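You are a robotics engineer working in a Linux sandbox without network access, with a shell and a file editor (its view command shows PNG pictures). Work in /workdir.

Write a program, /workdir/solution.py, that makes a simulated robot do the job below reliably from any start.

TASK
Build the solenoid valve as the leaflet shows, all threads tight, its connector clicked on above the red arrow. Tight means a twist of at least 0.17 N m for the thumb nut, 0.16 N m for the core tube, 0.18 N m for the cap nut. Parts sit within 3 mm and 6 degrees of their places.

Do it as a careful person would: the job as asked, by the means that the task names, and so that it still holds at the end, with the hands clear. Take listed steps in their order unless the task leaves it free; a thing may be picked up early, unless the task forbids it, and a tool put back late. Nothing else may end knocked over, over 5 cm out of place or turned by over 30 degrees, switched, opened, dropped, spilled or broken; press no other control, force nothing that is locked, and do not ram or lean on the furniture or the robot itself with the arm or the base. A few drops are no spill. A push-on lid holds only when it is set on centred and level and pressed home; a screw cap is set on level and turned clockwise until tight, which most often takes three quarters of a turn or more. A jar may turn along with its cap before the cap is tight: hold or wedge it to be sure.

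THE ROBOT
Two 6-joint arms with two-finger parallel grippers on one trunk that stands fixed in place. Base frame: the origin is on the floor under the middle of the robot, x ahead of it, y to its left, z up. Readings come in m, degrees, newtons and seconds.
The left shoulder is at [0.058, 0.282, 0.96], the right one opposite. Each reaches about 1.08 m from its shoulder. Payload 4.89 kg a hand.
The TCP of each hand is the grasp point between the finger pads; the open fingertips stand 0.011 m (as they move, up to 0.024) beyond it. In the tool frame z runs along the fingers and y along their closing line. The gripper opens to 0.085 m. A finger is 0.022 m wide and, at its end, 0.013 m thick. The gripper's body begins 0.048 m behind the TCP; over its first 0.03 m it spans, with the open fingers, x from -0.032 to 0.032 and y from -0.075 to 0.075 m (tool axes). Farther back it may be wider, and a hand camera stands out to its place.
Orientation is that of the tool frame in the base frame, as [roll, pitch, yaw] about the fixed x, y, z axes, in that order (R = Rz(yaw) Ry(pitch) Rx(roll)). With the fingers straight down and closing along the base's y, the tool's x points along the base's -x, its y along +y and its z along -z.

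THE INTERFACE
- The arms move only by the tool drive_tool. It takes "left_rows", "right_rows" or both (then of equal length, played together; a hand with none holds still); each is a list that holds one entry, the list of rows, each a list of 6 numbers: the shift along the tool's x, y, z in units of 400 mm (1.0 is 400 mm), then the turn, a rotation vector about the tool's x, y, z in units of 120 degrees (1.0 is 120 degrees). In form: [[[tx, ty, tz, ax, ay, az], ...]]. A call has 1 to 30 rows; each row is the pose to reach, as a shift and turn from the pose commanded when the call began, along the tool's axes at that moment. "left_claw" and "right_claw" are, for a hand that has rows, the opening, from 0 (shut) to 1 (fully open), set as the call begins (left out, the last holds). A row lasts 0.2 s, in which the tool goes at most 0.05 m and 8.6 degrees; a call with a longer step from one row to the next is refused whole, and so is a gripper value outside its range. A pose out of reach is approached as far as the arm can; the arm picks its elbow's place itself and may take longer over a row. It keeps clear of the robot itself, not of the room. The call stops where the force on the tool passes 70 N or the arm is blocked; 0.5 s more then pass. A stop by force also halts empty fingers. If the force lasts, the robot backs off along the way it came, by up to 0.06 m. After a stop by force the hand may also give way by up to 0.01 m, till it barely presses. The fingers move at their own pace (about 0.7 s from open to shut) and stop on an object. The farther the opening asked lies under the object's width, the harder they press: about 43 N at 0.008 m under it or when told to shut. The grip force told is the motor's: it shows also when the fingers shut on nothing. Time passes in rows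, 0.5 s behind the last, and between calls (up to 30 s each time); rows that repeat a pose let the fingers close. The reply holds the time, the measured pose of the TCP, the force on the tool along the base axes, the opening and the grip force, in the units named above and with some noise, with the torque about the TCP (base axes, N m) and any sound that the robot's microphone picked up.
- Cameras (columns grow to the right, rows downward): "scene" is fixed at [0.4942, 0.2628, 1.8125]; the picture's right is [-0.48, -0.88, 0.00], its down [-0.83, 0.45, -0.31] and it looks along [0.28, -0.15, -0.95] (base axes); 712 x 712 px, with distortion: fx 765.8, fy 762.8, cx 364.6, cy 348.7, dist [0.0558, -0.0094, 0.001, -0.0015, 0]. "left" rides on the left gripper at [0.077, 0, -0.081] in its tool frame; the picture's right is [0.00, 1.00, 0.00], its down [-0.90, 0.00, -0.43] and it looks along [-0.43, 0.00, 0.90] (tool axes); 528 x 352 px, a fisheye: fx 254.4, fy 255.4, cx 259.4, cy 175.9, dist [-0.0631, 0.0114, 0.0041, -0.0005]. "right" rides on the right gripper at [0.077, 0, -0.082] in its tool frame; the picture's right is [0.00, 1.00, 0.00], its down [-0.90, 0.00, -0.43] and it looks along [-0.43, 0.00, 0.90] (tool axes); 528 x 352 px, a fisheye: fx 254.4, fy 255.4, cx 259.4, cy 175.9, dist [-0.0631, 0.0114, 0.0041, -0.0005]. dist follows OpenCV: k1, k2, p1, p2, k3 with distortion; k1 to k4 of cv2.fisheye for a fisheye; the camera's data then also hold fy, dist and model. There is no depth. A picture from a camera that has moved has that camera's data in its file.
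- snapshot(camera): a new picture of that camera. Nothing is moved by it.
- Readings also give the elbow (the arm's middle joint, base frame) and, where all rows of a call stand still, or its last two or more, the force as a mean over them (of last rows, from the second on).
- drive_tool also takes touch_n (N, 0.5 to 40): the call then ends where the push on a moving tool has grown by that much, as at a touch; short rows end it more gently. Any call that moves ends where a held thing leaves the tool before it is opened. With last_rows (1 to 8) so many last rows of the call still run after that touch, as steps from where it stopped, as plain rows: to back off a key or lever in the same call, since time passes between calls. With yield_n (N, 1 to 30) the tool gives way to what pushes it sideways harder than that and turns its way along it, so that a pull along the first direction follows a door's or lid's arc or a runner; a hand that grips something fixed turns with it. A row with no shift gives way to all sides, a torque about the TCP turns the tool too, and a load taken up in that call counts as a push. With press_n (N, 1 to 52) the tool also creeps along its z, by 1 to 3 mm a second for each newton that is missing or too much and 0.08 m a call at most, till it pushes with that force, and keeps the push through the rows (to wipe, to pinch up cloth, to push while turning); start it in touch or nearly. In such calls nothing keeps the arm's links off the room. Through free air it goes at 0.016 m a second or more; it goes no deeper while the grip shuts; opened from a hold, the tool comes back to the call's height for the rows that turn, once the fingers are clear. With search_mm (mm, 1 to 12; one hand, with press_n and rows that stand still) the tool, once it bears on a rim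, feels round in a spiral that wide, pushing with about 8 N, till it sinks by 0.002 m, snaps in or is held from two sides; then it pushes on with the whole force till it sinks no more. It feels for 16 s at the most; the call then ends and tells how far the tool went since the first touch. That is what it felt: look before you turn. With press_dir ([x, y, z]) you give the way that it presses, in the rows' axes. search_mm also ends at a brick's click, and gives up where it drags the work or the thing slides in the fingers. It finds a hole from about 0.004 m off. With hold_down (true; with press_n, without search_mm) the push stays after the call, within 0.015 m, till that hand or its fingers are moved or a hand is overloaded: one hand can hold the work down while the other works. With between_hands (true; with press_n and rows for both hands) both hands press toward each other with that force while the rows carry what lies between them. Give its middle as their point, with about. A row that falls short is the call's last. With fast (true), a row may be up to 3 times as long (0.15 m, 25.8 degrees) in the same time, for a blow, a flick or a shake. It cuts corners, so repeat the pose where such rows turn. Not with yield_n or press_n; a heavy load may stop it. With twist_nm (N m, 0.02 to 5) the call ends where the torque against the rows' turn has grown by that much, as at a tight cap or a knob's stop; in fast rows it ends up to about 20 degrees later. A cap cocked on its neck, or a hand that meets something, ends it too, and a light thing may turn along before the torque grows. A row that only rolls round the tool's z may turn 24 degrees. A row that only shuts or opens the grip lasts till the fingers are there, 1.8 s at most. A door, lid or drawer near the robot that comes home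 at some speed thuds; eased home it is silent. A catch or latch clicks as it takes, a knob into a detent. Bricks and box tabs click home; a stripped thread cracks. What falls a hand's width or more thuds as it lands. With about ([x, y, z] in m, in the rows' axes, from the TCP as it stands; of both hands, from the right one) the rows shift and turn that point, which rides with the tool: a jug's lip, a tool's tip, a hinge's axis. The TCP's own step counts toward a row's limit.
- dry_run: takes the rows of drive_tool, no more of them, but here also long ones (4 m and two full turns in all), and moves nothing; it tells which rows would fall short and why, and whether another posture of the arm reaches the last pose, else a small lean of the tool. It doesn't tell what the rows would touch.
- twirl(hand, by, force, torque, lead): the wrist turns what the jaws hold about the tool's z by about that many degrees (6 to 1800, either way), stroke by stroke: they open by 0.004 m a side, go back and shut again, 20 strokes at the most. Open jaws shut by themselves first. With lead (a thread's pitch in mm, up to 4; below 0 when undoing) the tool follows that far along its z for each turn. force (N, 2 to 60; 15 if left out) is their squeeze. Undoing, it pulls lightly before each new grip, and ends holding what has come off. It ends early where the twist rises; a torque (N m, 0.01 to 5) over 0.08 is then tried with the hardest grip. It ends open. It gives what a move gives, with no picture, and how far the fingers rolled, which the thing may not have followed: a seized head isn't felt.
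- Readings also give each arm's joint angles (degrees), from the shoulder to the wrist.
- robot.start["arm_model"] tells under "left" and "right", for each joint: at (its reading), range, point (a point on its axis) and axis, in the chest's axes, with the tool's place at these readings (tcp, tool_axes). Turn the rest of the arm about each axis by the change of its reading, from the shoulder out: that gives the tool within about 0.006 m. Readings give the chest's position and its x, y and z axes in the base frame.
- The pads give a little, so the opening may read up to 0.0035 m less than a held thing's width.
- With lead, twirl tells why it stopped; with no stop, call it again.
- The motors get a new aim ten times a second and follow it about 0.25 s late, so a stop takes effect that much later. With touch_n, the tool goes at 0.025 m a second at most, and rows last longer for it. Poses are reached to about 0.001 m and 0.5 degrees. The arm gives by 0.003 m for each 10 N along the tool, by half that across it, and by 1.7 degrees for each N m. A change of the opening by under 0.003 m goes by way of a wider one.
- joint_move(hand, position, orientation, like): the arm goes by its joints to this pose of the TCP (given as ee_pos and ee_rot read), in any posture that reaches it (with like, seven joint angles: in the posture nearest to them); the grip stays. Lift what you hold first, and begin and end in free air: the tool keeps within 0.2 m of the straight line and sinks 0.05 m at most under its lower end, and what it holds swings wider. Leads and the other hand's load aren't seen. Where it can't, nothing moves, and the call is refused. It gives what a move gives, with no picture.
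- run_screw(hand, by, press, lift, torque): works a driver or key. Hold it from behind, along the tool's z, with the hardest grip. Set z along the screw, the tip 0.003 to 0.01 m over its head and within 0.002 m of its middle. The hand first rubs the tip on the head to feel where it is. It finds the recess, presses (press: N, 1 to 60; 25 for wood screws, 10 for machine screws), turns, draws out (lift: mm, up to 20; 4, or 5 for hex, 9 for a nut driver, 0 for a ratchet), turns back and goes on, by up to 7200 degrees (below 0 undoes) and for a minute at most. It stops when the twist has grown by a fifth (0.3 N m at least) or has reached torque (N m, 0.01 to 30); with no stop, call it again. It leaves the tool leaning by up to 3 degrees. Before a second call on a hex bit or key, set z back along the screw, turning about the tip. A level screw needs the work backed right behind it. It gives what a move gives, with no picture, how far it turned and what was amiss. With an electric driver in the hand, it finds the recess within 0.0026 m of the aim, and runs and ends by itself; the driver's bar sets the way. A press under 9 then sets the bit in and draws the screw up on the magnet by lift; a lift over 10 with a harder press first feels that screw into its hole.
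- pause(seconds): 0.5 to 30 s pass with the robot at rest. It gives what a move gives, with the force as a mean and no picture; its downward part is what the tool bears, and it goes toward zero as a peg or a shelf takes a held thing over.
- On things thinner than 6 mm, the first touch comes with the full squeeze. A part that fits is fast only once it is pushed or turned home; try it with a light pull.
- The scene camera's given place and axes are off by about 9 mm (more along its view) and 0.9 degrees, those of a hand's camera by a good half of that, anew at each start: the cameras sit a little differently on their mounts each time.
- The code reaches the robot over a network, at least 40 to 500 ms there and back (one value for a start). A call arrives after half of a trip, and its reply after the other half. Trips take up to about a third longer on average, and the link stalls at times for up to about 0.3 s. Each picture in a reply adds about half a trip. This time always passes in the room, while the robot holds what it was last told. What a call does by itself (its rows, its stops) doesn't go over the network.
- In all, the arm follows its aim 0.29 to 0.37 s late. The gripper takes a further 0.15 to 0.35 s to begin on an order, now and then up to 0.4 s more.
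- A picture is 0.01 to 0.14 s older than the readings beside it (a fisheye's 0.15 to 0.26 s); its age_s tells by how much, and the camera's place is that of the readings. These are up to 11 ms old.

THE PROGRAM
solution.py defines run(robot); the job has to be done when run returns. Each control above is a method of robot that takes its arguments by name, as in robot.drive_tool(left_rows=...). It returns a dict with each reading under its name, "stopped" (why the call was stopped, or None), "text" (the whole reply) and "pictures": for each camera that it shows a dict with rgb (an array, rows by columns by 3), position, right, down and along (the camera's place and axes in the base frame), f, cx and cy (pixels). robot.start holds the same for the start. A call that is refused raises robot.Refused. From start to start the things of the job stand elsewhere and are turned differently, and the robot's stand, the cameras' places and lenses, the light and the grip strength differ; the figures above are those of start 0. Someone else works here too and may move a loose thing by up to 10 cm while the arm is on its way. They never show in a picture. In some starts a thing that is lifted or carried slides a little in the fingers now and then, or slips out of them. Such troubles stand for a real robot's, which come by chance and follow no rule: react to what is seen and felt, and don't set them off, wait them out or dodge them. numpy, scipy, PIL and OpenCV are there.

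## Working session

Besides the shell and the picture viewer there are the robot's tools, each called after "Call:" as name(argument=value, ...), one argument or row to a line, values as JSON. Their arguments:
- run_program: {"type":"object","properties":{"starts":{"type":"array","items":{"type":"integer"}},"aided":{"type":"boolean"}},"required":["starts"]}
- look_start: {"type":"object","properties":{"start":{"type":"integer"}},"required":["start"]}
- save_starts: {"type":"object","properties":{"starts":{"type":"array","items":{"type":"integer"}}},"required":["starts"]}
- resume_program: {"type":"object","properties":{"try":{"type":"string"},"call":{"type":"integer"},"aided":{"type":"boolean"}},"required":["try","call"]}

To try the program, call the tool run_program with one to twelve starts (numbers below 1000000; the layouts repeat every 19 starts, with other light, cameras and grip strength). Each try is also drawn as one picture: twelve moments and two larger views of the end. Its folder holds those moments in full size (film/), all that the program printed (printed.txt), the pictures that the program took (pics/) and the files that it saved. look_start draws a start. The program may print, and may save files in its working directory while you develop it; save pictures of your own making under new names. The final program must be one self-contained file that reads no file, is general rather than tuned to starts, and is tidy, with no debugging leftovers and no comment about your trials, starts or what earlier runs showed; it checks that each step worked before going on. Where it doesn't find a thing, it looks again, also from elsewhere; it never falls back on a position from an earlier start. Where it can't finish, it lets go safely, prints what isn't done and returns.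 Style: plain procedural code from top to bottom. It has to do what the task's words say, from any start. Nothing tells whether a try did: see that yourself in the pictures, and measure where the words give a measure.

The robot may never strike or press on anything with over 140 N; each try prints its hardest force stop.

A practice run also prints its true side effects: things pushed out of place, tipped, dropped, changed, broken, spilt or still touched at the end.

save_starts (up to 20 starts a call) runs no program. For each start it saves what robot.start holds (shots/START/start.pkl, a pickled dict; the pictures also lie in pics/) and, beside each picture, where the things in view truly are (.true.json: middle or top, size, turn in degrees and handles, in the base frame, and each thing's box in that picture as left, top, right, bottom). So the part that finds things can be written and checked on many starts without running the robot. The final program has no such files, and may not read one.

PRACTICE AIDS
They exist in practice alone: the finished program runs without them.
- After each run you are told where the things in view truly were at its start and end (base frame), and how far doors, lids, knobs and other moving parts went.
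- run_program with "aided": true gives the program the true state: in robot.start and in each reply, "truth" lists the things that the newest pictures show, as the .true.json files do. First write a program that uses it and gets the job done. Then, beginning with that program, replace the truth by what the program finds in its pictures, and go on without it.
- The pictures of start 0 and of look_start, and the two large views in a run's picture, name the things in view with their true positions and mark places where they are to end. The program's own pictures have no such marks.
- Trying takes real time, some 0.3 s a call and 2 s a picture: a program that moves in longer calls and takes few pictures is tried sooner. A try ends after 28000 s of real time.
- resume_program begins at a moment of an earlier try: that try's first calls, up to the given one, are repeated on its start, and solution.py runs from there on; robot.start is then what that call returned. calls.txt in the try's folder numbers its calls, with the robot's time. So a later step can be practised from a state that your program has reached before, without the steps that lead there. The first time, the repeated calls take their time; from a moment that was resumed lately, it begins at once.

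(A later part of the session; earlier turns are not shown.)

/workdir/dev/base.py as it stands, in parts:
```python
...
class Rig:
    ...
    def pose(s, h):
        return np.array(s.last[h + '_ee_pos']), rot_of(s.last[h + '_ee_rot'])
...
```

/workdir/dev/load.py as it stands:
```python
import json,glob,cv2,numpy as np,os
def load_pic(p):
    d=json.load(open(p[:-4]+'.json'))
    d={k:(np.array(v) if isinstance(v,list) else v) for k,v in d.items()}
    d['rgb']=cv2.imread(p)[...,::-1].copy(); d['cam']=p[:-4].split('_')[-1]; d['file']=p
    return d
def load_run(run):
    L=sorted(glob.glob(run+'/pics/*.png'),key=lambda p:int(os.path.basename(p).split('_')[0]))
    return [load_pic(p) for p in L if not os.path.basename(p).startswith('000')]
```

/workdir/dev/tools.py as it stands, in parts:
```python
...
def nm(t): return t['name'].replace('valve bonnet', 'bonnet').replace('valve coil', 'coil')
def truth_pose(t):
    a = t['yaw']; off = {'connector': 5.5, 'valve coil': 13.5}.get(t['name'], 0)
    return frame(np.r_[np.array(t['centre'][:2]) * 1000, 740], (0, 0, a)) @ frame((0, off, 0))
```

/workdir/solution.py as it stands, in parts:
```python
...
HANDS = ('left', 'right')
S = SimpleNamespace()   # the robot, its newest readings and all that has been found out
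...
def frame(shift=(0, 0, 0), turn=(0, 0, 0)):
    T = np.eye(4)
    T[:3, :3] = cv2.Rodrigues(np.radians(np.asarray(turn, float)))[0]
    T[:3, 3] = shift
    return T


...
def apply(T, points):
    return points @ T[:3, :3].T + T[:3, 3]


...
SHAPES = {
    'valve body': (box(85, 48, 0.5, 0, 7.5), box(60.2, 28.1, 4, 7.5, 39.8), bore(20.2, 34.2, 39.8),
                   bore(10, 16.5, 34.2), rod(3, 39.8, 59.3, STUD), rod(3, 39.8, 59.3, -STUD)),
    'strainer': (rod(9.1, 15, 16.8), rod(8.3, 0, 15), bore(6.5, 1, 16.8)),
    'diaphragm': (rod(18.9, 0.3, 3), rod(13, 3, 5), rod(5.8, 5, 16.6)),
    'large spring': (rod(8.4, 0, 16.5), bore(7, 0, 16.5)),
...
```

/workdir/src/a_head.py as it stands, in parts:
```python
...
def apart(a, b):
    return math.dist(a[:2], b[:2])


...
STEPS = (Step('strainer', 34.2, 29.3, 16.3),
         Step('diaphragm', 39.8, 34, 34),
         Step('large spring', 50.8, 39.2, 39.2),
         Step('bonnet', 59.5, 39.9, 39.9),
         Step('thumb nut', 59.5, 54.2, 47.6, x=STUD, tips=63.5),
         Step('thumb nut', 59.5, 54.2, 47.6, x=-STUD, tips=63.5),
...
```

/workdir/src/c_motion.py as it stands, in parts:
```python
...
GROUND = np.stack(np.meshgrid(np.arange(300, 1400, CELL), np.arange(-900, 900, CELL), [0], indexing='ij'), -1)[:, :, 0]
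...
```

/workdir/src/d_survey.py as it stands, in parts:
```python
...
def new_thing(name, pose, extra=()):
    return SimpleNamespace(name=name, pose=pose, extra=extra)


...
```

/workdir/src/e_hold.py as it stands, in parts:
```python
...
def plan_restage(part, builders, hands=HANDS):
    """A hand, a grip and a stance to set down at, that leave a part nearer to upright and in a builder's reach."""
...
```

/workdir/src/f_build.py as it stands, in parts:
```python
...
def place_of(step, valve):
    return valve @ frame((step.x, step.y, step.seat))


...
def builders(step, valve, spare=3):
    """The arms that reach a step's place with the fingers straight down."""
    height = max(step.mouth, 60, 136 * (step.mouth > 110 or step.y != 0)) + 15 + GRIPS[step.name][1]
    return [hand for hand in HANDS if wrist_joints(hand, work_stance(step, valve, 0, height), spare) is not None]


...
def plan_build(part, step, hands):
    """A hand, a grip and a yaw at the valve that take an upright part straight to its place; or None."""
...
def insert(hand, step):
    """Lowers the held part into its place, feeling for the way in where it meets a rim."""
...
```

```bash
cd /workdir && cat src/e_hold.py; cat dev/rec.py dev/lg.sh dev/tools.py
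```

```text
# ---------------------------------------------------------------- taking and setting down

def grip_prism(part):
    return SHAPES[part.name][GRIPS[part.name][0] if tilt_of(part.pose) < 15 else 0]


def grip_width(part):
    return 2 * grip_prism(part)[3 if part.name in ('valve body', 'bonnet') else 2]


def grip_yaws(part):
    """The tool's yaws at which the fingers close squarely on a part."""
    axis = part.pose[:3, 2]
    if not is_round(grip_prism(part)):
        across = part.pose[:3, 1 if part.name in ('valve body', 'bonnet') else 0]
    elif abs(axis[2]) < 0.97:
        across = np.cross(axis, (0, 0, 1))
    else:
        return np.arange(-220, 221, 10)
    return math.degrees(math.atan2(across[1], across[0])) + np.arange(-450, 451, 180) if abs(across[2]) < 0.2 else []


def grip_at(part, yaw, lean, turn=0):
    """The best stance of this yaw and lean to hold a part, and how good a hold it is. With turn, the part is to be
    set down with the tool leaning so much more: fingertips that then stand out below it make it fall that far."""
    prism, tip = grip_prism(part), tip_reach(grip_width(part))
    axes = tool_at((0, 0, 0, yaw, lean))[:3, :3]
    corners = np.array([(-11, 0, tip), (11, 0, tip)]) @ axes.T
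    points = apply(part.pose, cloud(SHAPES[part.name], 3))
    lowest = points[:, 2].min() + (GRIPS[part.name][1] if tilt_of(part.pose) < 15 else 1.8)
    line = apply(part.pose, np.outer(np.arange(prism[5], prism[6], 0.5), (0, 0, 1)))
    places = np.r_[line.mean(0)[:2], lowest - corners[:, 2].min()] + np.outer(np.arange(-50, 51), heading(yaw))

    def on_pads(points, edge):
        local = (points - places[:, None]) @ axes
        return (abs(local[..., 0]) < 11 + edge) & (local[..., 2] < tip + edge) & (local[..., 2] > tip - 37), local
    touching, local = on_pads(line, -0.5)
    worth = np.minimum(touching.sum(1) / 2, 9) - 0.2 * abs((local[..., 0] * touching).sum(1) / (touching.sum(1) + 1e-6))
    worth -= 0.3 * np.maximum(abs(np.arange(-50, 51) + tip * math.sin(math.radians(lean))) - 12, 0)
    wider = abs((points - line[0]) @ axes[:, 1]) > grip_width(part) / 2 + 1.2
    worth[on_pads(points[wider], 0)[0].any(1)] = -99
    if turn:
        up = axes @ tool_at((0, 0, 0, yaw, lean + turn))[2, :3]
        worth -= 0.7 * np.maximum((points @ up).min() + 1.8 - ((places[:, None] + corners) @ up).min(1), 0)
    return np.r_[places[worth.argmax()], yaw, lean], worth.max()


def opening_for(part):
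    return grip_width(part) + 11


def examine(hand, part, stance):
    """Looks closely at a part from over a stance, to make sure of what it is and to learn just how it lies."""
    place, shape = np.r_[middle_of(part)[:2], S.level[hand]], SHAPES[part.name]
    over = stance + (0, 0, max(prism[6] for prism in shape) / 2 + 12, 0, 0)
    above = over + np.r_[77 * heading(stance[3]), 0, 0]
    if stance[4] or room(hand, above + (0, 0, 40, 0, 0), 85, terrain()) < 8:
        above = over + np.r_[-45 * heading(bearing(hand, stance)), 0, 0] + (0, 0, 20, 0, 0)
    views = [view_from(hand, above)]
    travel(hand, over, min(85, opening_for(part) + 25))
    views.append(look(hand))
    for thing in S.things:
        for view in views:
            mask = (silhouette(view, shape_of(thing), thing.pose) > view.fingers)
            if thing is not part and in_sight(view, middle_of(thing))[1] and mask.sum() > 60 and view.mat[mask].mean() > 0.8:
                raise Trouble(f'the {thing.name} is not where it was')
    rests = rest_poses(part.name)
    found = [match(views, shape, place, [rest], 12) for rest in rests[:None if S.disturbed else 1]]
    score, pose = max(found, key=lambda f: f[0] * (1.15 if f[0] and abs(tilt_of(f[1]) - tilt_of(part.pose)) < 10 else 1))
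    rivals = {name: match(views, SHAPES[name], place, [np.eye(4)], 12)[0] for name in {s.name for s in STEPS[S.done:]}
              if name != part.name and abs(SHAPES[name][0][2] - shape[0][2]) < 3}
    note('examined', part.name, [round(f[0], 2) for f in found], {n: round(v, 2) for n, v in rivals.items()})
    if score < 0.18 or max(rivals.values(), default=0) > 1.25 * score:
        S.ruled_out.append((part.name, place))
        raise Trouble(f'the {part.name} is not where it seemed to be')
    part.pose = fit(views, shape, pose, (2, 2, 0, 0, 0, 0 if is_round(shape[0]) and tilt_of(pose) < 5 else 3), (1, 0.7, 0.7))
    note('found', part.name, part.pose[:3, 3], round(yaw_of(part.pose), 1), round(tilt_of(part.pose)))


def take(hand, part, stance):
    """Goes down round a part and grips it."""
    width = grip_width(part)
    travel(hand, stance + (0, 0, 6, 0, 0), opening_for(part))
    centre(hand, np.zeros(3), stance, 1.0)
    shift(hand, (0, 0, stance[2] - tool(hand)[2, 3]), 5, touch_n=5)
    if tool(hand)[2, 3] > stance[2] + 2.5:
        raise Trouble(f'the fingers met something at the {part.name}')
    set_fingers(hand, width - 9)
    part.in_tool, part.width = inv(tool(hand)) @ part.pose, gap(hand)
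    part.in_tool[1, 3] = 0
    note('held', part.name, part.in_tool[:3, 3], gap(hand), S.last[hand + '_finger_force'])
    if not -3.5 < gap(hand) - width < 2.5:
        set_fingers(hand, opening_for(part))
        raise Trouble(f'the {part.name} is not gripped as meant')
    S.held[hand] = part


def let_go(hand):
    """Takes the weight off the fingers and opens them."""
    part, S.held[hand] = S.held[hand], None
    if force(hand)[2] > 3:
        shift(hand, (0, 0, 0.3 * force(hand)[2]))
    part.pose = tool(hand) @ part.in_tool
    set_fingers(hand, part.width + 9)


def free_spots(part, builders):
    """Places with room for a part, the handiest first: near to it, and in good reach of an arm that can build it."""
    free = cv2.distanceTransform(np.uint8(heights([part]) == 0), cv2.DIST_L2, 5)[::10, ::10] * CELL
    spots = GROUND[::10, ::10] + (0, 0, S.table)
    x, y, width, depth = S.area
    need = max(prism[2] for prism in SHAPES[part.name]) + 28
    reach = np.min([norm(spots[..., :2] - S.shoulder[hand][:2]) for hand in builders], 0)
    good = (free > need) & (reach < 850) & (spots[..., 0] > x + 30) & (abs(spots[..., 1] - y - depth / 2) < depth / 2)
    cost = norm(spots - middle_of(part)) - 5 * np.minimum(free, need + 30) + 3 * np.maximum(x + 110 - spots[..., 0], 0)
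    return spots[good][cost[good].argsort()]


def plan_set_down(hand, part, lean, spots, maps):
    """A stance of this lean that brings a held part down on one of the spots."""
    yaw_now = stance_of(hand)[3] if S.held[hand] else part.grip[3]
    for least in (12, 4):
        for spot in spots[:120:3]:
            for yaw in yaw_now + np.array([0, 30, -30, 60, -60, 90, -90, 130, -130, 180, -180]):
                axes = tool_at((0, 0, 0, yaw, lean))
                points = apply(axes @ part.in_tool, cloud(SHAPES[part.name], 3))
                tips = apply(axes, np.array([(x, 0, tip_reach(part.width)) for x in (-11, 11)]))
                sink = min(points[:, 2].min(), tips[:, 2].min() - 1.5)
                stance = np.r_[spot - np.r_[points.mean(0)[:2], sink], yaw, lean]
                if wrist_joints(hand, stance, 5) is not None and room(hand, stance, part.width + 9, maps) >= least:
                    return stance
    return None


def set_down(hand, stance):
    """Carries the held part to a stance and lets it go there, once the bench bears it."""
    part = S.held[hand]
    travel(hand, stance + (0, 0, 10, 0, 0))
    shift(hand, (0, 0, stance[2] - 1 - tool(hand)[2, 3]), 3, touch_n=4)
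    check_grip(hand)
    note('set down', part.name, tool(hand)[2, 3] - stance[2])
    let_go(hand)
    rest = min(rest_poses(part.name), key=lambda pose: abs(tilt_of(pose) - tilt_of(part.pose)))
    if tilt_of(part.pose) < 50:
        part.pose = frame(np.r_[middle_of(part)[:2], S.table], (0, 0, yaw_of(part.pose)))
    part.pose[2, 3] += S.table - apply(part.pose, cloud(SHAPES[part.name], 3))[:, 2].min()


def plan_restage(part, builders, hands=HANDS):
    """A hand, a grip and a stance to set down at, that leave a part nearer to upright and in a builder's reach."""
    maps, spots, tilt = terrain([part]), free_spots(part, builders), tilt_of(part.pose)
    points = cloud(SHAPES[part.name], 3)
    tipping = math.degrees(math.atan2(points[points[:, 2] < 1, 0].max(), points[:, 2].mean()))
    goals = [(0, 0)] if tilt < 15 else [(0, 0), (tipping / 3, 2), (tipping * 0.6, 4)] + \
        [(tilt_of(rest), 12) for rest in rest_poses(part.name) if 15 < tilt_of(rest) < tilt - 25]
    offers = []
    for hand in hands:
        for yaw in grip_yaws(part)[::1 if tilt < 175 else 2]:
            ahead = math.degrees(math.atan2(part.pose[:3, 2] @ heading(yaw), part.pose[2, 2]))
            for turn, cost in [(sign * (abs(ahead) - goal), cost) for goal, cost in goals
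                               for sign in ((1, -1) if tilt > 175 else (np.sign(ahead) * (tilt > 15),))]:
                for lean in range(-66, 40, 6) if turn else (0, -15, -25, -35, -43, -50, -57, 15, 28):
                    if -67 < lean + turn < 40:
                        stance, worth = grip_at(part, yaw, lean, turn)
                        space = worth > 1.5 and room(hand, stance, opening_for(part), maps)
                        if space and wrist_joints(hand, stance + (0, 0, 25, 0, 0)) is not None:
                            ease = 4 * (wrist_joints(hand, stance, 8) is not None) - abs(lean) / 15
                            offers.append((worth + 3 * math.log(space) + ease - cost, hand, stance, lean + turn))
    for _, hand, stance, lean in sorted(offers, key=lambda offer: -offer[0])[:12]:
        part.grip, part.in_tool, part.width = stance, inv(tool_at(stance)) @ part.pose, grip_width(part)
        goal = plan_set_down(hand, part, lean, spots, maps)
        if goal is not None:
            return hand, stance, goal
    raise Trouble(f'no way to take hold of the {part.name}')


# ---- development recorder
import pickle as _pickle, time as _time
np.set_printoptions(precision=2, suppress=True, linewidth=200)
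REC = []
class Spy:
    def __init__(self, robot):
        self.r = robot; self.start = robot.start; self.Refused = robot.Refused; self.n = 0; self.truth = robot.start.get('truth'); self.tag = ''
    def __getattr__(self, name):
        def call(**kw):
            self.n += 1
            if self.n > 1300 or S.last['t'] > 3600: raise SystemExit('budget')
            r = getattr(self.r, name)(**kw)
            if name == 'snapshot':
                h = kw['camera']; p = dict(r['pictures'][h]); self.truth = r.get('truth')
                p.update(cam=h, n=self.n, truth=r.get('truth'), tag=self.tag)
                if h != 'scene': p.update(tool=tool(h), gap=gap(h), mount=S.mount[h].copy())
                p['rgb'] = cv2.imencode('.png', p['rgb'])[1]
                with open('views.pkl', 'ab') as f: _pickle.dump(p, f)
            else:
                hs = [h for h in HANDS if h + '_rows' in kw or kw.get('hand') == h] or HANDS
                with open('log.txt', 'a') as f:
                    for h in hs:
                        extra = [l for l in r['text'].split('\n') if not l.startswith(('t:', 'left_', 'right_', 'chest', 'left joints', 'right joints'))]
                        rows = kw.get(h + '_rows')
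                        print(self.n, r['t'], name[:5], h[0], {k: (round(v, 3) if isinstance(v, float) else v) for k, v in kw.items() if 'rows' not in k and k != 'hand'} or '', '' if rows is None else '%d %s' % (len(rows[0]), np.round(np.array(rows[0][-1]) * ([400] * 3 + [120] * 3), 1)),
                              '->', np.round(np.array(r[h + '_ee_pos']) * 1000, 1), r[h + '_ee_rot'], 'F', r.get(h + '_mean force') or r[h + '_contact_force'], 'T', r[h + '_wrist_torque'], 'g', round(r[h + '_finger_gap'] * 1000, 1), r[h + '_finger_force'], ' | '.join(extra), file=f)
            return r
        return call
def say(*a):
    S.robot.tag = ' '.join(str(x) for x in a)
    print('[%d %.0fs]' % (S.robot.n, S.last['t']), *a, flush=True)
    with open('log.txt', 'a') as f: print('#', *a, file=f)
#!/bin/bash
# lg.sh run from to
awk -v a=$2 -v b=$3 '{if ($1!="#") n=$1; if (n>=a && n<=b) print}' runs/$1/log.txt | sed "s/the force on the tool changed by as much as wa.*/TOUCH/; s/'left_claw'/c/; s/'right_claw'/c/; s/  */ /g; s/ T \[[^]]*\]//; s/drive //" | cut -c1-${4:-200}
import sys, glob, json, os, pickle, time
sys.path.insert(0, '/workdir/dev')
from load import *
def source(*names):
    return ''.join(open(f).read() for f in sorted(glob.glob('/workdir/src/*.py')) if not names or os.path.basename(f)[0] in names)
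exec(compile(source(), 'sol', 'exec'), globals())
np.set_printoptions(precision=2, suppress=True, linewidth=200)
NOM = np.eye(4); NOM[:3, :3] = np.array([[0, 1, 0], [-.9022, 0, -.4313], [-.4313, 0, .9022]]).T; NOM[:3, 3] = [77.2, 0, -81.5]
S.mount = {h: np.eye(4) for h in HANDS}
def V(pic):
    tool = pic.get('tool')
    if tool is None:
        G = np.eye(4); G[:3, :3] = np.array([pic['right'], pic['down'], pic['along']]).T; G[:3, 3] = np.array(pic['position']) * 1000; tool = G @ inv(NOM)
    v = make_view(pic['cam'], pic, tool, pic.get('gap', 85))
    v.pic = pic
    return v
def draw(v, shape, pose, centre=(0, 0, 0), half=30, n=300, cover=(), text=None):
    T = inv(camera(v)); c = apply(T @ pose, np.array(centre, float)); d = c / norm(c)
    r = np.cross([0, 1, 0], d); r /= norm(r); dn = np.cross(d, r); r, dn = -r, -dn
    g = np.linspace(-half, half, n)
    im = sample(v.rgb, pixels(v, c + g[None, :, None] * r + g[:, None, None] * dn), cv2.INTER_CUBIC).clip(0, 255)
    im = (255 * (im / 255) ** 0.7).astype(np.uint8)[..., ::-1].copy()
    if shape:
        Q = apply(T, model_edges(v, shape, pose, 1.8, cover)[0])
        Q = Q * (norm(c) / (Q @ d))[:, None] - c
        for a, b in zip(Q @ r, Q @ dn): cv2.circle(im, (int(((a + half) / 2 / half * (n - 1)) * 16), int(((b + half) / 2 / half * (n - 1)) * 16)), 12, (0, 0, 255), -1, cv2.LINE_AA, 4)
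    if text: cv2.putText(im, text, (2, 12), 0, 0.42, (0, 255, 255), 1, cv2.LINE_AA)
    return im
def sheet(ims, cols, path='/workdir/tmp/a.png'):
    ims = list(ims)
    while len(ims) % cols: ims.append(ims[0] * 0)
    cv2.imwrite(path, np.vstack([np.hstack(ims[i:i + cols]) for i in range(0, len(ims), cols)]))
def views_of(run):
    out = []
    with open(glob.glob('/workdir/runs/%s*/views.pkl' % run)[0], 'rb') as f:
        while True:
            try: p = pickle.load(f)
            except EOFError: return out
            p['rgb'] = cv2.imdecode(p['rgb'], 1); out.append(p)
def nm(t): return t['name'].replace('valve bonnet', 'bonnet').replace('valve coil', 'coil')
def truth_pose(t):
    a = t['yaw']; off = {'connector': 5.5, 'valve coil': 13.5}.get(t['name'], 0)
    return frame(np.r_[np.array(t['centre'][:2]) * 1000, 740], (0, 0, a)) @ frame((0, off, 0))
```

```bash
cd /workdir && cat src/f_build.py
```

```text
# ---------------------------------------------------------------- building

def place_of(step, valve):
    return valve @ frame((step.x, step.y, step.seat))


def work_stance(step, valve, yaw, height):
    """The upright stance with the fingertips at this height over the bench, at a step's place."""
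    return np.r_[place_of(step, valve)[:2, 3], valve[2, 3] + height + 24, yaw, 0]


def builders(step, valve, spare=3):
    """The arms that reach a step's place with the fingers straight down."""
    height = max(step.mouth, 60, 136 * (step.mouth > 110 or step.y != 0)) + 15 + GRIPS[step.name][1]
    return [hand for hand in HANDS if wrist_joints(hand, work_stance(step, valve, 0, height), spare) is not None]


def bring_valve_in_reach():
    """Drags the valve the least way that brings all its places into the reach of an arm."""
    for _ in range(4):
        valve, maps = S.valve, terrain([S.valve])
        if all(builders(step, valve.pose) for step in STEPS[S.done:]):
            return
        moves = sorted(((far, way, turn) for far in range(10, 130, 6) for way in range(110, 251, 10)
                        for turn in range(-24, 25, 8)), key=lambda move: move[0] + abs(move[2]) / 2 + 40 * (move[0] > 45))
        grips = [(hand, grip_at(valve, yaw, lean)[0]) for lean in (0, -15, 15, -30, 28)
                 for hand in HANDS for yaw in grip_yaws(valve)]
        grips = [(hand, stance) for hand, stance in grips
                 if wrist_joints(hand, stance + (0, 0, 50, 0, 0), 3) is not None and room(hand, stance, 70, maps)]
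        for far, way, turn in moves:
            place = valve.pose[:3, 3]
            change = [frame(place + share * far * heading(way), (0, 0, share * turn)) @ frame(-place)
                      for share in (0.25, 0.5, 0.75, 1)]
            if all(builders(step, change[-1] @ valve.pose, 7) for step in STEPS[S.done:]) and \
                    not any(maps[4][cells(apply(c @ valve.pose, cloud(shape_of(valve), 4)))].any() for c in change):
                drags = [(hand, stance, np.r_[apply(change[-1], stance[:3]), stance[3] + turn, stance[4]])
                         for hand, stance in grips]
                drags = [drag for drag in drags if room(drag[0], drag[2], 70, maps)]
                if drags:
                    break
        else:
            raise Trouble('no way to bring the valve into reach')
        hand, stance, goal = drags[0]
        note('drag', hand, far, way, turn, stance)
        sight_valve(hand)
        take(hand, valve, stance)
        follow(hand, resampled(np.array([stance_of(hand), goal]), 3, 1.5))
        let_go(hand)
        S.sighted, S.views = {}, {}
        sight_valve(hand)
    raise Trouble('the valve does not come into reach')


def plan_build(part, step, hands):
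    """A hand, a grip and a yaw at the valve that take an upright part straight to its place; or None."""
    at_part, at_valve, offers = terrain([part]), terrain([part, S.valve]), []
    square = not is_round(SHAPES[part.name][0])
    for hand in hands if tilt_of(part.pose) < 15 else ():
        valve = S.sighted.get(hand, S.valve.pose)
        facing = bearing(hand, valve[:3, 3]) + 9 * SIDE[hand]
        fits = lru_cache(None)(lambda yaw: room(hand, work_stance(step, valve, yaw, step.stop + GRIPS[part.name][1]),
                                                grip_width(part) + 14, at_valve))
        stance = grip_at(part, 0, 0)[0]
        for yaw in grip_yaws(part):
            stance = np.r_[stance[:3], yaw, 0]
            space = wrist_joints(hand, stance + (0, 0, 50, 0, 0), 3) is not None and \
                room(hand, stance, opening_for(part), at_part)
            turn = yaw_of(valve) - yaw_of(part.pose)
            ends = yaw + turn + np.arange(-720, 721, 180 if part.name == 'bonnet' else 360) if square else \
                round(facing, -1) + np.arange(-60, 61, 30)
            for end in ends if space else ():
                if abs(end - facing) < 163 and fits(end):
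                    effort = abs(yaw - stance_of(hand)[3]) / 150 + abs(end - yaw) / 200 + abs(end - facing) / 300
                    reach = max(apart(stance, S.shoulder[hand]), apart(valve[:3, 3], S.shoulder[hand]))
                    offers.append((math.log(min(space, 12) * min(fits(end), 12)) - effort - reach / 200, hand, stance, end))
    return max(offers, key=lambda offer: offer[0])[1:] if offers else None


def fetch(step):
    """Takes the step's part, first standing it up or moving it nearer if need be. Gives the hand and its yaw to be."""
    hands, examined = builders(step, S.valve.pose), None
    part = min((thing for thing in S.things if thing.name == step.name), default=None,
               key=lambda thing: (plan_build(thing, step, hands) is None, apart(thing.pose[:3, 3], S.valve.pose[:3, 3])))
    if part is None:
        raise Trouble(f'the {step.name} has not been seen')
    for _ in range(10):
        plan = examined and plan_build(part, step, [examined] if examined in hands else []) or plan_build(part, step, hands)
        hand, stance, end = plan or plan_restage(part, hands)
        note('plan', part.name, 'build' if plan else 'restage', hand, stance, end)
        if plan:
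            sight_valve(hand)
        if examined != hand:
            examine(hand, part, stance)
            examined = hand
            continue
        take(hand, part, stance)
        if plan:
            return hand, end
        set_down(hand, end)
        examined = None
    raise Trouble(f'the {step.name} can not be brought to the valve')


def foot(hand):
    """Where the held part's foot is; its height counts from the bench."""
    return (tool(hand) @ S.held[hand].in_tool)[:3, 3] - (0, 0, S.level[hand])


def check_hold(hand, view):
    """Sees how the part sits in the fingers now, for it may have slid."""
    part = S.held[hand]
    shape, meant = SHAPES[part.name], tool(hand) @ part.in_tool
    profile = [support([view], shape, frame((0, 0, -slid)) @ meant) for slid in np.arange(-3, 12, 0.5)]
    slid = np.argmax(profile) / 2 - 3
    pose = fit([view], shape, frame((0, 0, -slid)) @ meant, (0, 0, 1, 0, 0, 0 if is_round(shape[0]) else 2), (1.5, 1, 0.7))
    note('hold', part.name, 'slid %.1f' % (meant[2, 3] - pose[2, 3]), 'yaw %.1f' % wrap(yaw_of(pose) - yaw_of(meant)),
         'sup %.2f %.2f' % (profile[6], max(profile)))
    if max(profile) < profile[6] + 0.08 or abs(meant[2, 3] - pose[2, 3]) < 1.5:
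        pose[2, 3] = meant[2, 3]
    part.in_tool = inv(tool(hand)) @ pose


def check_valve(hand, view):
    """Makes sure that the valve still stands where it was sighted."""
    part, shape = S.held[hand], shape_of(S.valve)
    cover = [(SHAPES[part.name], tool(hand) @ part.in_tool)]
    pose = fit([view], shape, S.sighted[hand], (2, 2, 0, 0, 0, 2), (3, 2, 1, 0.7), cover)
    moved = inv(S.sighted[hand]) @ pose
    note('valve', moved[:2, 3], 'yaw %.2f' % yaw_of(moved), 'sup %.2f' % support([view], shape, pose, cover))
    if support([view], shape, pose, cover) < 0.25 or norm(moved[:2, 3]) > 2.5 or abs(yaw_of(moved)) > 2:
        raise Trouble('the valve is not where it was')


def aim(hand, step, within):
    """Brings the held part over its place, turned as it has to be."""
    part, place = S.held[hand], place_of(step, S.sighted[hand])
    if not is_round(SHAPES[part.name][0]):
        turn = wrap(yaw_of(place) - yaw_of(tool(hand) @ part.in_tool), 180)
        if abs(turn) > 0.25:
            drive(hand, [frame(turn=(0, 0, -turn))] * 2)
    centre(hand, part.in_tool[:3, 3], place[:3, 3], within)


def insert(hand, step):
    """Lowers the held part into its place, feeling for the way in where it meets a rim."""
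    part = S.held[hand]
    for attempt in range(4):
        view = look(hand)
        check_hold(hand, view)
        check_valve(hand, view)
        aim(hand, step, 1.2)
        shift(hand, (0, 0, step.mouth + 3 - foot(hand)[2]), 4, touch_n=4)
        aim(hand, step, 0.4)
        off = foot(hand) - place_of(step, S.sighted[hand])[:3, 3]
        shift(hand, (0, 0, step.stop - 2.5 - foot(hand)[2]), 3, touch_n=4)
        note('down', part.name, 'aimed', off[:2], 'at', (foot(hand) - place_of(step, S.sighted[hand])[:3, 3])[:2], 'over stop %.1f' % (foot(hand)[2] - step.stop), force(hand))
        for _ in range(2):
            if foot(hand)[2] > step.stop + 1.5:
                drive(hand, [np.eye(4)] * 12, press_n=7, search_mm=2.5)
                note('searched', (foot(hand) - place_of(step, S.sighted[hand])[:3, 3])[:2], 'over stop %.1f' % (foot(hand)[2] - step.stop), force(hand), S.last['stopped'])
        check_grip(hand)
        if foot(hand)[2] < step.stop + 1.5:
            return
        shift(hand, (0, 0, step.mouth + 12 - foot(hand)[2]), 4)
    raise Trouble(f'the {part.name} does not go in')


def screw(hand, step):
    """Turns the part that sits on its thread until it is tight."""
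    let_go(hand)
    goal, rolled = work_stance(step, S.sighted[hand], 0, step.tips), 0
    for _ in range(round((step.stop - step.seat) / PITCH) + 6):
        if abs(goal[2] - tool(hand)[2, 3]) > 0.9:
            shift(hand, (0, 0, goal[2] - tool(hand)[2, 3]))
        centre(hand, np.zeros(3), goal, 0.6)
        S.last = S.robot.twirl(hand=hand, by=360, lead=PITCH, torque=TIGHT)
        rolled += S.last.get('fingers rolled', 0)
        if S.last['stopped']:
            break
    note('screwed', step.name, rolled, S.last['stopped'])
    if 'torque asked for' not in (S.last['stopped'] or ''):
        set_fingers(hand, max(gap(hand), 40))
        raise Trouble(f'the {step.name} does not get tight')


def click(hand, step):
    """Presses the held connector home."""
    for push in (14, 22):
        drive(hand, [np.eye(4)] * 8, press_n=push)
        note('pressed', push, foot(hand)[2] - step.seat, force(hand), 'heard' in S.last['text'])
        if 'snap' in S.last['text'] or 'click' in S.last['text']:
            break
    let_go(hand)


def inspect(hand, step):
    """The pose in which the step's part really sits on the valve, and how sure that is."""
    shape, place = SHAPES[step.name], place_of(step, S.sighted[hand])
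    S.things.append(new_thing(step.name, place))
    stance, cover = stance_of(hand), [(shape_of(S.valve), S.sighted[hand])]
    facing = bearing(hand, stance)
    travel(hand, stance, 85)
    views = [look(hand), view_from(hand, stance + np.r_[35 * heading(stance[3]), 0, 0] + (0, 0, 0, -80 if stance[3] > facing else 80, 0))]
    S.things.pop()
    tries = [fit(views, shape, frame((0, 0, high)) @ place, (1.5, 1.5, 2, 2, 2, 0 if is_round(shape[0]) else 2), (2, 1.5, 1, 0.7), cover)
             for high in (0, 3, 6, 10, 15, 20)]
    scores = [support(views, shape, pose, cover) for pose in tries]
    pose = tries[int(np.argmax(np.array(scores) - np.r_[0, [0.05] * 5]))]
    off = inv(place) @ pose
    note('inspected', step.name, off[:3, 3], 'tilt %.1f yaw %.1f' % (tilt_of(off), yaw_of(off)), np.array(scores))
    return pose, max(scores)


def build(step):
    bring_valve_in_reach()
    hand, yaw = fetch(step)
    part = S.held[hand]
    travel(hand, work_stance(step, S.sighted[hand], yaw, step.mouth + 10 + GRIPS[step.name][1]))
    insert(hand, step)
    S.things = [thing for thing in S.things if thing is not part]
    if step.tips:
        screw(hand, step)
    elif step.y:
        click(hand, step)
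    else:
        let_go(hand)
    inspect(hand, step)
    S.valve.extra += tuple((x + step.x, y + step.y, hx, hy, corner, z0 + step.seat, z1 + step.seat, sign)
                           for x, y, hx, hy, corner, z0, z1, sign in SHAPES[step.name] if sign > 0 or z1 > 25)


def make_safe():
    """Sets down what a hand still holds, and takes both hands up."""
    for hand in HANDS:
        part = S.held[hand]
        try:
            if part is S.valve:
                let_go(hand)
            elif part:
                check_grip(hand)
                shift(hand, (0, 0, 12), 4)
                lean = stance_of(hand)[4]
                goal = plan_set_down(hand, part, lean, free_spots(part, [hand]), terrain([part]))
                if goal is not None:
                    set_down(hand, goal)
        except Trouble as trouble:
            print('While setting down:', trouble)
        if S.held[hand]:
            let_go(hand)
        if tool(hand)[2, 3] < S.table + 170:
            shift(hand, (0, 0, min(70, S.table + 175 - tool(hand)[2, 3])), 15)


def run(robot):
    chest = np.array(robot.start['chest position'])
    vars(S).update(robot=robot, last=robot.start, table=740, done=0, sweeps=0, things=[], ruled_out=[], area=None,
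                   sighted={}, level={}, views={}, calibrated=False, disturbed=False,
                   valve=new_thing('valve body', None), held=dict.fromkeys(HANDS), mount={h: np.eye(4) for h in HANDS},
                   shoulder={h: 1000 * (chest + robot.start['arm_model'][h]['point'][0]) for h in HANDS},
                   clutter=np.float32(np.clip(1.9 * (GROUND[..., 0] - 900), 80, 280)))
    troubles, surveyed = 0, False
    while S.done < len(STEPS) and troubles < 5 and S.last['t'] < 3600:
        step = STEPS[S.done]
        try:
            if not surveyed:
                survey(step.name)
            surveyed = True
            build(step)
            S.done, troubles = S.done + 1, 0
        except (Trouble, robot.Refused) as trouble:
            note('TROUBLE', step.name, trouble)
            troubles, surveyed, S.disturbed = troubles + 1, False, True
            make_safe()
    for hand in HANDS:
        travel(hand, parking(hand))
    print('Not done: ' + ', '.join(step.name for step in STEPS[S.done:]) if STEPS[S.done:] else 'The valve is built.')
```

```bash
cd /workdir && cat dev/load.py; python3 -c "
import json
t=json.load(open('shots/0/pics/000_scene.true.json'))
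print(t.keys())
for x in t['things']: print(x)
" | cut -c1-330; grep -n twirl runs/011_start4/log.txt | head -3 | cut -c1-500; ls runs/011_start4; python3 -c "
import pickle
s=pickle.load(open('shots/0/start.pkl','rb')); print(s.keys()); print(s['arm_model']['left'])"
```

```text
import json,glob,cv2,numpy as np,os
def load_pic(p):
    d=json.load(open(p[:-4]+'.json'))
    d={k:(np.array(v) if isinstance(v,list) else v) for k,v in d.items()}
    d['rgb']=cv2.imread(p)[...,::-1].copy(); d['cam']=p[:-4].split('_')[-1]; d['file']=p
    return d
def load_run(run):
    L=sorted(glob.glob(run+'/pics/*.png'),key=lambda p:int(os.path.basename(p).split('_')[0]))
    return [load_pic(p) for p in L if not os.path.basename(p).startswith('000')]
dict_keys(['time_s', 'things'])
{'name': 'valve body', 'centre': [0.775, 0.136, 0.77], 'size': [0.17, 0.096, 0.06], 'yaw': -17.0, 'tilt': 0, 'foot_top_z': [0.74, 0.8], 'box': [305, 321, 393, 445]}
{'name': 'strainer', 'centre': [0.643, 0.008, 0.748], 'size': [0.018, 0.018, 0.017], 'yaw': -50.0, 'tilt': 0, 'foot_top_z': [0.74, 0.757], 'box': [466, 412, 481, 427]}
{'name': 'diaphragm', 'centre': [0.829, 0.361, 0.748], 'size': [0.038, 0.038, 0.017], 'yaw': -73.0, 'tilt': 0, 'foot_top_z': [0.74, 0.757], 'box': [174, 409, 202, 436]}
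{'name': 'large spring', 'centre': [0.797, 0.426, 0.748], 'size': [0.017, 0.017, 0.017], 'yaw': -179.0, 'tilt': 0, 'foot_top_z': [0.74, 0.757], 'box': [145, 456, 160, 470]}
{'name': 'valve bonnet', 'centre': [0.671, 0.365, 0.755], 'size': [0.12, 0.056, 0.03], 'yaw': 61.0, 'tilt': 0, 'foot_top_z': [0.74, 0.77], 'box': [186, 503, 234, 547]}
{'name': 'plunger', 'centre': [0.841, -0.124, 0.759], 'size': [0.014, 0.014, 0.039], 'yaw': -3.0, 'tilt': 0, 'foot_top_z': [0.74, 0.779], 'box': [477, 255, 489, 272]}
{'name': 'small spring', 'centre': [0.829, -0.241, 0.747], 'size': [0.012, 0.012, 0.015], 'yaw': 36.0, 'tilt': 0, 'foot_top_z': [0.74, 0.755], 'box': [548, 234, 558, 245]}
{'name': 'valve coil', 'centre': [0.729, -0.04, 0.761], 'size': [0.044, 0.071, 0.042], 'yaw': 53.0, 'tilt': 0, 'foot_top_z': [0.74, 0.782], 'box': [454, 328, 491, 380]}
{'name': 'coil ring', 'centre': [0.755, -0.179, 0.744], 'size': [0.032, 0.032, 0.009], 'yaw': 22.0, 'tilt': 0, 'foot_top_z': [0.74, 0.749], 'box': [533, 287, 555, 309]}
{'name': 'thumb nut', 'centre': [0.761, 0.356, 0.751], 'size': [0.025, 0.025, 0.022], 'yaw': 53.0, 'tilt': 0, 'foot_top_z': [0.74, 0.762], 'box': [199, 451, 219, 471]}
{'name': 'thumb nut', 'centre': [0.647, 0.139, 0.751], 'size': [0.025, 0.025, 0.022], 'yaw': -143.0, 'tilt': 0, 'foot_top_z': [0.74, 0.762], 'box': [381, 451, 400, 470]}
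{'name': 'core tube', 'centre': [0.888, -0.299, 0.777], 'size': [0.034, 0.034, 0.074], 'yaw': 84.0, 'tilt': 0, 'foot_top_z': [0.74, 0.814], 'box': [553, 167, 580, 205]}
{'name': 'cap nut', 'centre': [0.828, -0.39, 0.747], 'size': [0.028, 0.028, 0.015], 'yaw': 43.0, 'tilt': 0, 'foot_top_z': [0.74, 0.755], 'box': [625, 189, 646, 208]}
{'name': 'connector', 'centre': [0.673, -0.254, 0.755], 'size': [0.026, 0.033, 0.03], 'yaw': 178.0, 'tilt': 0, 'foot_top_z': [0.74, 0.77], 'box': [609, 304, 637, 331]}
216:228 353.0 twirl r {'by': 360, 'lead': 1.0, 'torque': 0.25}  -> [769.9 127.4 834.3] [-179.2, 0.2, -120.5] F [0.0, 0.03, 0.75] T [-0.01, 0.02, 0.02] g 0.2 26.3 heard: thud, thud | fingers rolled: 330.0 | strokes: 3 | stopped: the grip shut on nothing
217:#   twirl the grip shut on nothing [-0.83  0.06 55.21] ['heard: thud, thud', 'fingers rolled: 330.0', 'strokes: 3', 'stopped: the grip shut on nothing']
253:263 427.6 twirl l {'by': 360, 'lead': 1.0, 'torque': 0.25}  -> [762.4  31.7 836. ] [179.6, -0.4, 105.3] F [-0.01, 0.15, 0.21] T [0.01, 0.02, -0.01] g 37.7 0.0 fingers rolled: 360.0 | strokes: 4
calls.txt
film
film.png
log.txt
pics
printed.txt
solution.py
views.pkl
dict_keys(['stopped', 'text', 't', 'left_ee_pos', 'left_ee_rot', 'left_contact_force', 'left_wrist_torque', 'left_finger_gap', 'left_finger_force', 'left_joint angles', 'left_elbow', 'right_ee_pos', 'right_ee_rot', 'right_contact_force', 'right_wrist_torque', 'right_finger_gap', 'right_finger_force', 'right_joint angles', 'right_elbow', 'chest position', 'chest axes', 'pictures', 'arm_model'])
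{'at': [0.94, 8.64, 0.0, 99.91, 108.56, 89.98, 0.96], 'range': [[-170.0, 170.0], [-95.0, 112.0], [0.0, 0.0], [2.0, 164.0], [-66.0, 273.0], [-170.0, 170.0], [-175.0, 175.0]], 'point': [[0.06, 0.42, 0.0], [0.0577, 0.282, 0.0], [0.0577, 0.282, 0.0], [0.1238, 0.4119, 0.4202], [0.4953, 0.4058, 0.2955], [0.4932, 0.2789, 0.2955], [0.5933, 0.2772, 0.1955]], 'axis': [[0.0, 0.0, -1.0], [0.0164, 0.9999, 0.0], [0.0, 0.0, 0.0], [0.0164, 0.9999, 0.0], [-0.0164, -0.9999, 0.0], [0.9999, -0.0164, 0.0002], [-0.0002, 0.0003, 1.0]], 'slides': [False, False, False, False, False, False, False], 'tcp': [0.5933, 0.2771, 0.0534], 'tool_axes': [[-1.0, -0.0002, -0.0002], [-0.0002, 1.0, -0.0003], [0.0002, -0.0003, -1.0]]}
```

```bash
cd /workdir && cat > dev/rec.py <<'EOF'


# ---- development recorder
import pickle as _pickle, time as _time, traceback as _tb
np.set_printoptions(precision=2, suppress=True, linewidth=200)
OUT = None
class Spy:
    def __init__(self, robot, live=True):
        self.r = robot; self.start = robot.start; self.Refused = robot.Refused; self.n = 0; self.truth = robot.start.get('truth'); self.live = live
        self.cpu = _time.process_time(); self.log = open('log.txt' if live else '/workdir/tmp/replay.txt', 'w', buffering=1)
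        self.keep('start', {}, robot.start)
    def keep(self, name, kw, r):
        if self.live:
            r = dict(r)
            r['pictures'] = {c: dict(p, rgb=cv2.imencode('.png', p['rgb'])[1]) for c, p in (r.get('pictures') or {}).items()}
            with open('calls.pkl', 'ab') as f: _pickle.dump((name, kw, r), f)
    def __getattr__(self, name):
        def call(**kw):
            self.n += 1
            if self.n > 3000 or S.last['t'] > 5200: raise SystemExit('budget')
            cpu = _time.process_time() - self.cpu
            kw = PROVOKE(self, name, kw)
            try:
                r = getattr(self.r, name)(**kw)
            except self.Refused as e:
                self.keep(name, kw, {'refused': str(e)}); print(self.n, name, 'REFUSED', e, file=self.log)
                raise
            self.keep(name, kw, r)
            self.cpu = _time.process_time()
            if name == 'snapshot':
                self.truth = r.get('truth')
                print(self.n, r['t'], 'snap', kw['camera'][0], 'cpu %.1f' % cpu if cpu > 1 else '', file=self.log)
            else:
                hs = [h for h in HANDS if h + '_rows' in kw or kw.get('hand') == h] or HANDS
                for h in hs:
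                    extra = [l for l in r['text'].split('\n') if not l.startswith(('t:', 'left_', 'right_', 'chest', 'left joints', 'right joints'))]
                    rows = kw.get(h + '_rows')
                    print(self.n, r['t'], name[:5], h[0], {k: (round(v, 3) if isinstance(v, float) else v) for k, v in kw.items() if 'rows' not in k and k != 'hand'} or '', '' if rows is None else '%d %s' % (len(rows[0]), np.round(np.array(rows[0][-1]) * ([400] * 3 + [120] * 3), 1)),
                          '->', np.round(np.array(r[h + '_ee_pos']) * 1000, 1), r[h + '_ee_rot'], 'F', r.get(h + '_mean force') or r[h + '_contact_force'], 'T', r[h + '_wrist_torque'], 'g', round(r[h + '_finger_gap'] * 1000, 1), r[h + '_finger_force'], ' | '.join(extra), 'cpu %.1f' % cpu if cpu > 1 else '', file=self.log)
            return r
        return call
def PROVOKE(spy, name, kw): return kw
def _true(name, place):
    name = {'bonnet': 'valve bonnet', 'coil': 'valve coil'}.get(name, name)
    out = []
    for t in S.robot.truth or ():
        if t['name'] == name:
            off = {'connector': 5.5, 'valve coil': 13.5}.get(name, 0)
            p = apply(frame(np.r_[np.array(t['centre'][:2]) * 1000, t['foot_top_z'][0] * 1000], (0, 0, t['yaw'])), np.array([0, off, 0.]))
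            out.append((apart(p, place), '<true %s yaw %.0f tilt %.0f>' % (np.round(p, 0), t['yaw'], t['tilt'])))
    return min(out)[1] if out else ''
def note(*a):
    extra = ''
    if a[0] in ('seen', 'found'): extra = _true(a[1], a[3 if a[0] == 'seen' else 2])
    elif a[0] in ('calibrated', 'sighted'): extra = _true('valve body', a[2])
    elif a[0] in ('inspected', 'hold'): extra = _true(a[1], place_of(STEPS[S.done], S.valve.pose)[:3, 3])
    text = ' '.join(str(round(float(x), 2)) if isinstance(x, (float, np.floating)) else str(x) for x in a)
    print('# [%d %.0fs]' % (S.robot.n, S.last['t']), text, extra, file=S.robot.log)
    if OUT: OUT(a, text + ' ' + extra)
_run = run
def run(robot):
    try:
        _run(Spy(robot))
    except BaseException:
        _tb.print_exc(file=S.robot.log); print(_tb.format_exc()[-700:])
EOF
cat > dev/mk.sh <<'EOF'
#!/bin/bash
cd /workdir; cat src/*.py dev/rec.py "$@" > solution.py; python3 -m py_compile solution.py && wc -l solution.py; rm -rf __pycache__
EOF
chmod +x dev/mk.sh
cat > dev/replay.py <<'EOF'
"""replay(run, upto=None, src=None): runs the code against a recorded try; returns its globals."""
import sys, glob, os, pickle, time, cv2, numpy as np
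class Stop(BaseException): pass
def records(run):
    out = []
    with open(glob.glob('/workdir/runs/%s/calls.pkl' % run)[0], 'rb') as f:
        while True:
            try: out.append(pickle.load(f))
            except (EOFError, pickle.UnpicklingError): return out
def decoded(r):
    r = dict(r); r['pictures'] = {c: dict(p, rgb=cv2.imdecode(p['rgb'], 1)) for c, p in r.get('pictures', {}).items()}
    return r
class Tape:
    class Refused(Exception): pass
    def __init__(self, run, upto):
        self.recs = records(run); self.start = decoded(self.recs[0][2]); self.i = 0; self.upto = upto or 10 ** 9; self.warned = 0
    def __getattr__(self, name):
        def call(**kw):
            self.i += 1
            if self.i >= len(self.recs) or self.i > self.upto: raise Stop('end of tape at %d' % self.i)
            n, k, r = self.recs[self.i]
            if n != name or set(k) != set(kw): raise Stop('diverged at %d: %s %s vs %s %s' % (self.i, name, list(kw), n, list(k)))
            for key in k:
                if 'rows' in key and abs(np.array(k[key][0][-1]) - kw[key][0][-1]).max() > 0.02 and self.warned < 3:
                    self.warned += 1; print('rows differ at', self.i)
            if 'refused' in r: raise self.Refused(r['refused'])
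            return decoded(r)
        return call
def load(src=None):
    text = open(src).read() if src else ''.join(open(f).read() for f in sorted(glob.glob('/workdir/src/*.py')) + ['/workdir/dev/rec.py'])
    open('/workdir/tmp/cur.py', 'w').write(text)
    G = {}; exec(compile(text, '/workdir/tmp/cur.py', 'exec'), G)
    return G
def replay(run, upto=None, src=None, G=None, show=True):
    G = G or load(src)
    if show: G['OUT'] = lambda a, text: print('[%d]' % G['S'].robot.n, text)
    try: G['_run'](G['Spy'](Tape(run, upto), False))
    except Stop as e: print(e)
    return G
if __name__ == '__main__':
    replay(sys.argv[1], int(sys.argv[2]) if len(sys.argv) > 2 else None)
EOF
cat > dev/lg.sh <<'EOF'
#!/bin/bash
# lg.sh run from to
awk -v a=$2 -v b=$3 '{if ($1!="#") n=$1; if (n>=a && n<=b) print}' runs/$1/log.txt | sed "s/stopped: the force on the tool changed by as much as wa.*/TOUCH/; s/'left_claw'/c/; s/'right_claw'/c/; s/  */ /g; s/ T \[[^]]*\]//; s/drive //" | cut -c1-${4:-200}
EOF
cat > dev/plan_test.py <<'EOF'
import sys; sys.path.insert(0, '/workdir/dev')
from tools import *
def note(*a): print('   ', *a)
def setup(k):
    st = pickle.load(open('/workdir/shots/%d/start.pkl' % k, 'rb')); T = json.load(open('/workdir/shots/%d/pics/000_scene.true.json' % k))['things']
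    chest = np.array(st['chest position'])
    things = [new_thing(nm(t), truth_pose(t)) for t in T if nm(t) in SHAPES]
    vars(S).update(last=st, table=740, done=0, things=things, ruled_out=[], sighted={}, level=dict.fromkeys(HANDS, 740), disturbed=False,
        valve=[t for t in things if t.name == 'valve body'][0], held=dict.fromkeys(HANDS),
        shoulder={h: 1000 * (chest + st['arm_model'][h]['point'][0]) for h in HANDS},
        clutter=np.float32(np.clip(1.9 * (GROUND[..., 0] - 1120), 0, 280)), area=cv2.boundingRect(np.float32([t.pose[:2, 3] for t in things])))
if __name__ == '__main__':
  for k in map(int, sys.argv[1:]):
    setup(k); t0 = time.time(); out = []
    for step in STEPS:
        hands = builders(step, S.valve.pose)
        parts = [t for t in S.things if t.name == step.name]
        if not parts: out.append(step.name + ' MISSING'); continue
        part = parts[0]
        plan = plan_build(part, step, hands)
        if not hands: out.append(step.name + ' NOBUILDER')
        elif not plan:
            try: h, a, b = plan_restage(part, hands); out.append('%s restage %s lean %d by %.0f' % (step.name, h[0], a[4], apart(a, b)))
            except Trouble as e: out.append(step.name + ' FAIL')
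        S.things = [t for t in S.things if t is not part]
    print(k, '%.1fs' % (time.time() - t0), '; '.join(out))
EOF
time python3 dev/plan_test.py $(seq 0 18)
```

```text
0 10.0s small spring restage r lean 0 by 266; core tube restage r lean 0 by 337; coil ring restage r lean 0 by 119; cap nut restage r lean 0 by 337
1 6.5s small spring restage r lean 0 by 141; coil ring restage r lean 0 by 243; cap nut restage r lean 0 by 351
2 3.9s plunger restage r lean -25 by 152
3 7.4s plunger restage l lean 15 by 128; small spring restage r lean 0 by 183; coil restage r lean 0 by 224; coil ring restage r lean 0 by 295; cap nut restage r lean -25 by 475; connector restage r lean 0 by 241
4 3.0s connector restage r lean 0 by 261
5 3.4s coil ring restage l lean 15 by 97
6 7.1s diaphragm restage l lean 0 by 88; thumb nut restage l lean 0 by 159; thumb nut restage l lean 0 by 182
7 3.2s large spring restage l lean -15 by 97
8 8.1s strainer restage l lean -25 by 169; large spring restage l lean 15 by 144; bonnet restage l lean 15 by 244
9 3.1s thumb nut restage l lean 0 by 239
10 6.1s strainer restage l lean 0 by 459; large spring restage l lean 0 by 280; thumb nut restage l lean 0 by 274; coil ring restage r lean -25 by 154; connector NOBUILDER
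11 8.4s diaphragm restage l lean -15 by 250; thumb nut restage l lean 15 by 125; plunger restage r lean -43 by 303; coil restage r lean 15 by 67; connector restage r lean 15 by 106
12 3.2s cap nut restage r lean -25 by 143; connector restage r lean -15 by 108
13 1.0s strainer NOBUILDER; diaphragm NOBUILDER; large spring NOBUILDER; bonnet NOBUILDER; thumb nut NOBUILDER; plunger NOBUILDER; small spring NOBUILDER; core tube NOBUILDER; coil NOBUILDER; coil ring NOBUILDER; cap nut NOBUILDER; connector NOBUILDER
14 2.1s coil restage r lean 0 by 65
15 13.2s diaphragm restage l lean 0 by 230; large spring restage l lean 0 by 298; bonnet FAIL; thumb nut restage l lean 0 by 444; thumb nut NOBUILDER
16 2.9s strainer restage l lean -15 by 126
17 6.3s thumb nut NOBUILDER; core tube restage r lean 0 by 342; coil NOBUILDER; coil ring restage r lean 0 by 241; cap nut restage r lean 0 by 374; connector restage r lean 0 by 128
18 3.7s core tube restage r lean 15 by 146
real	1m43.534s
user	1m40.043s
sys	0m3.441s
```

```bash
cd /workdir && dev/mk.sh
```

```text
1338 solution.py
```

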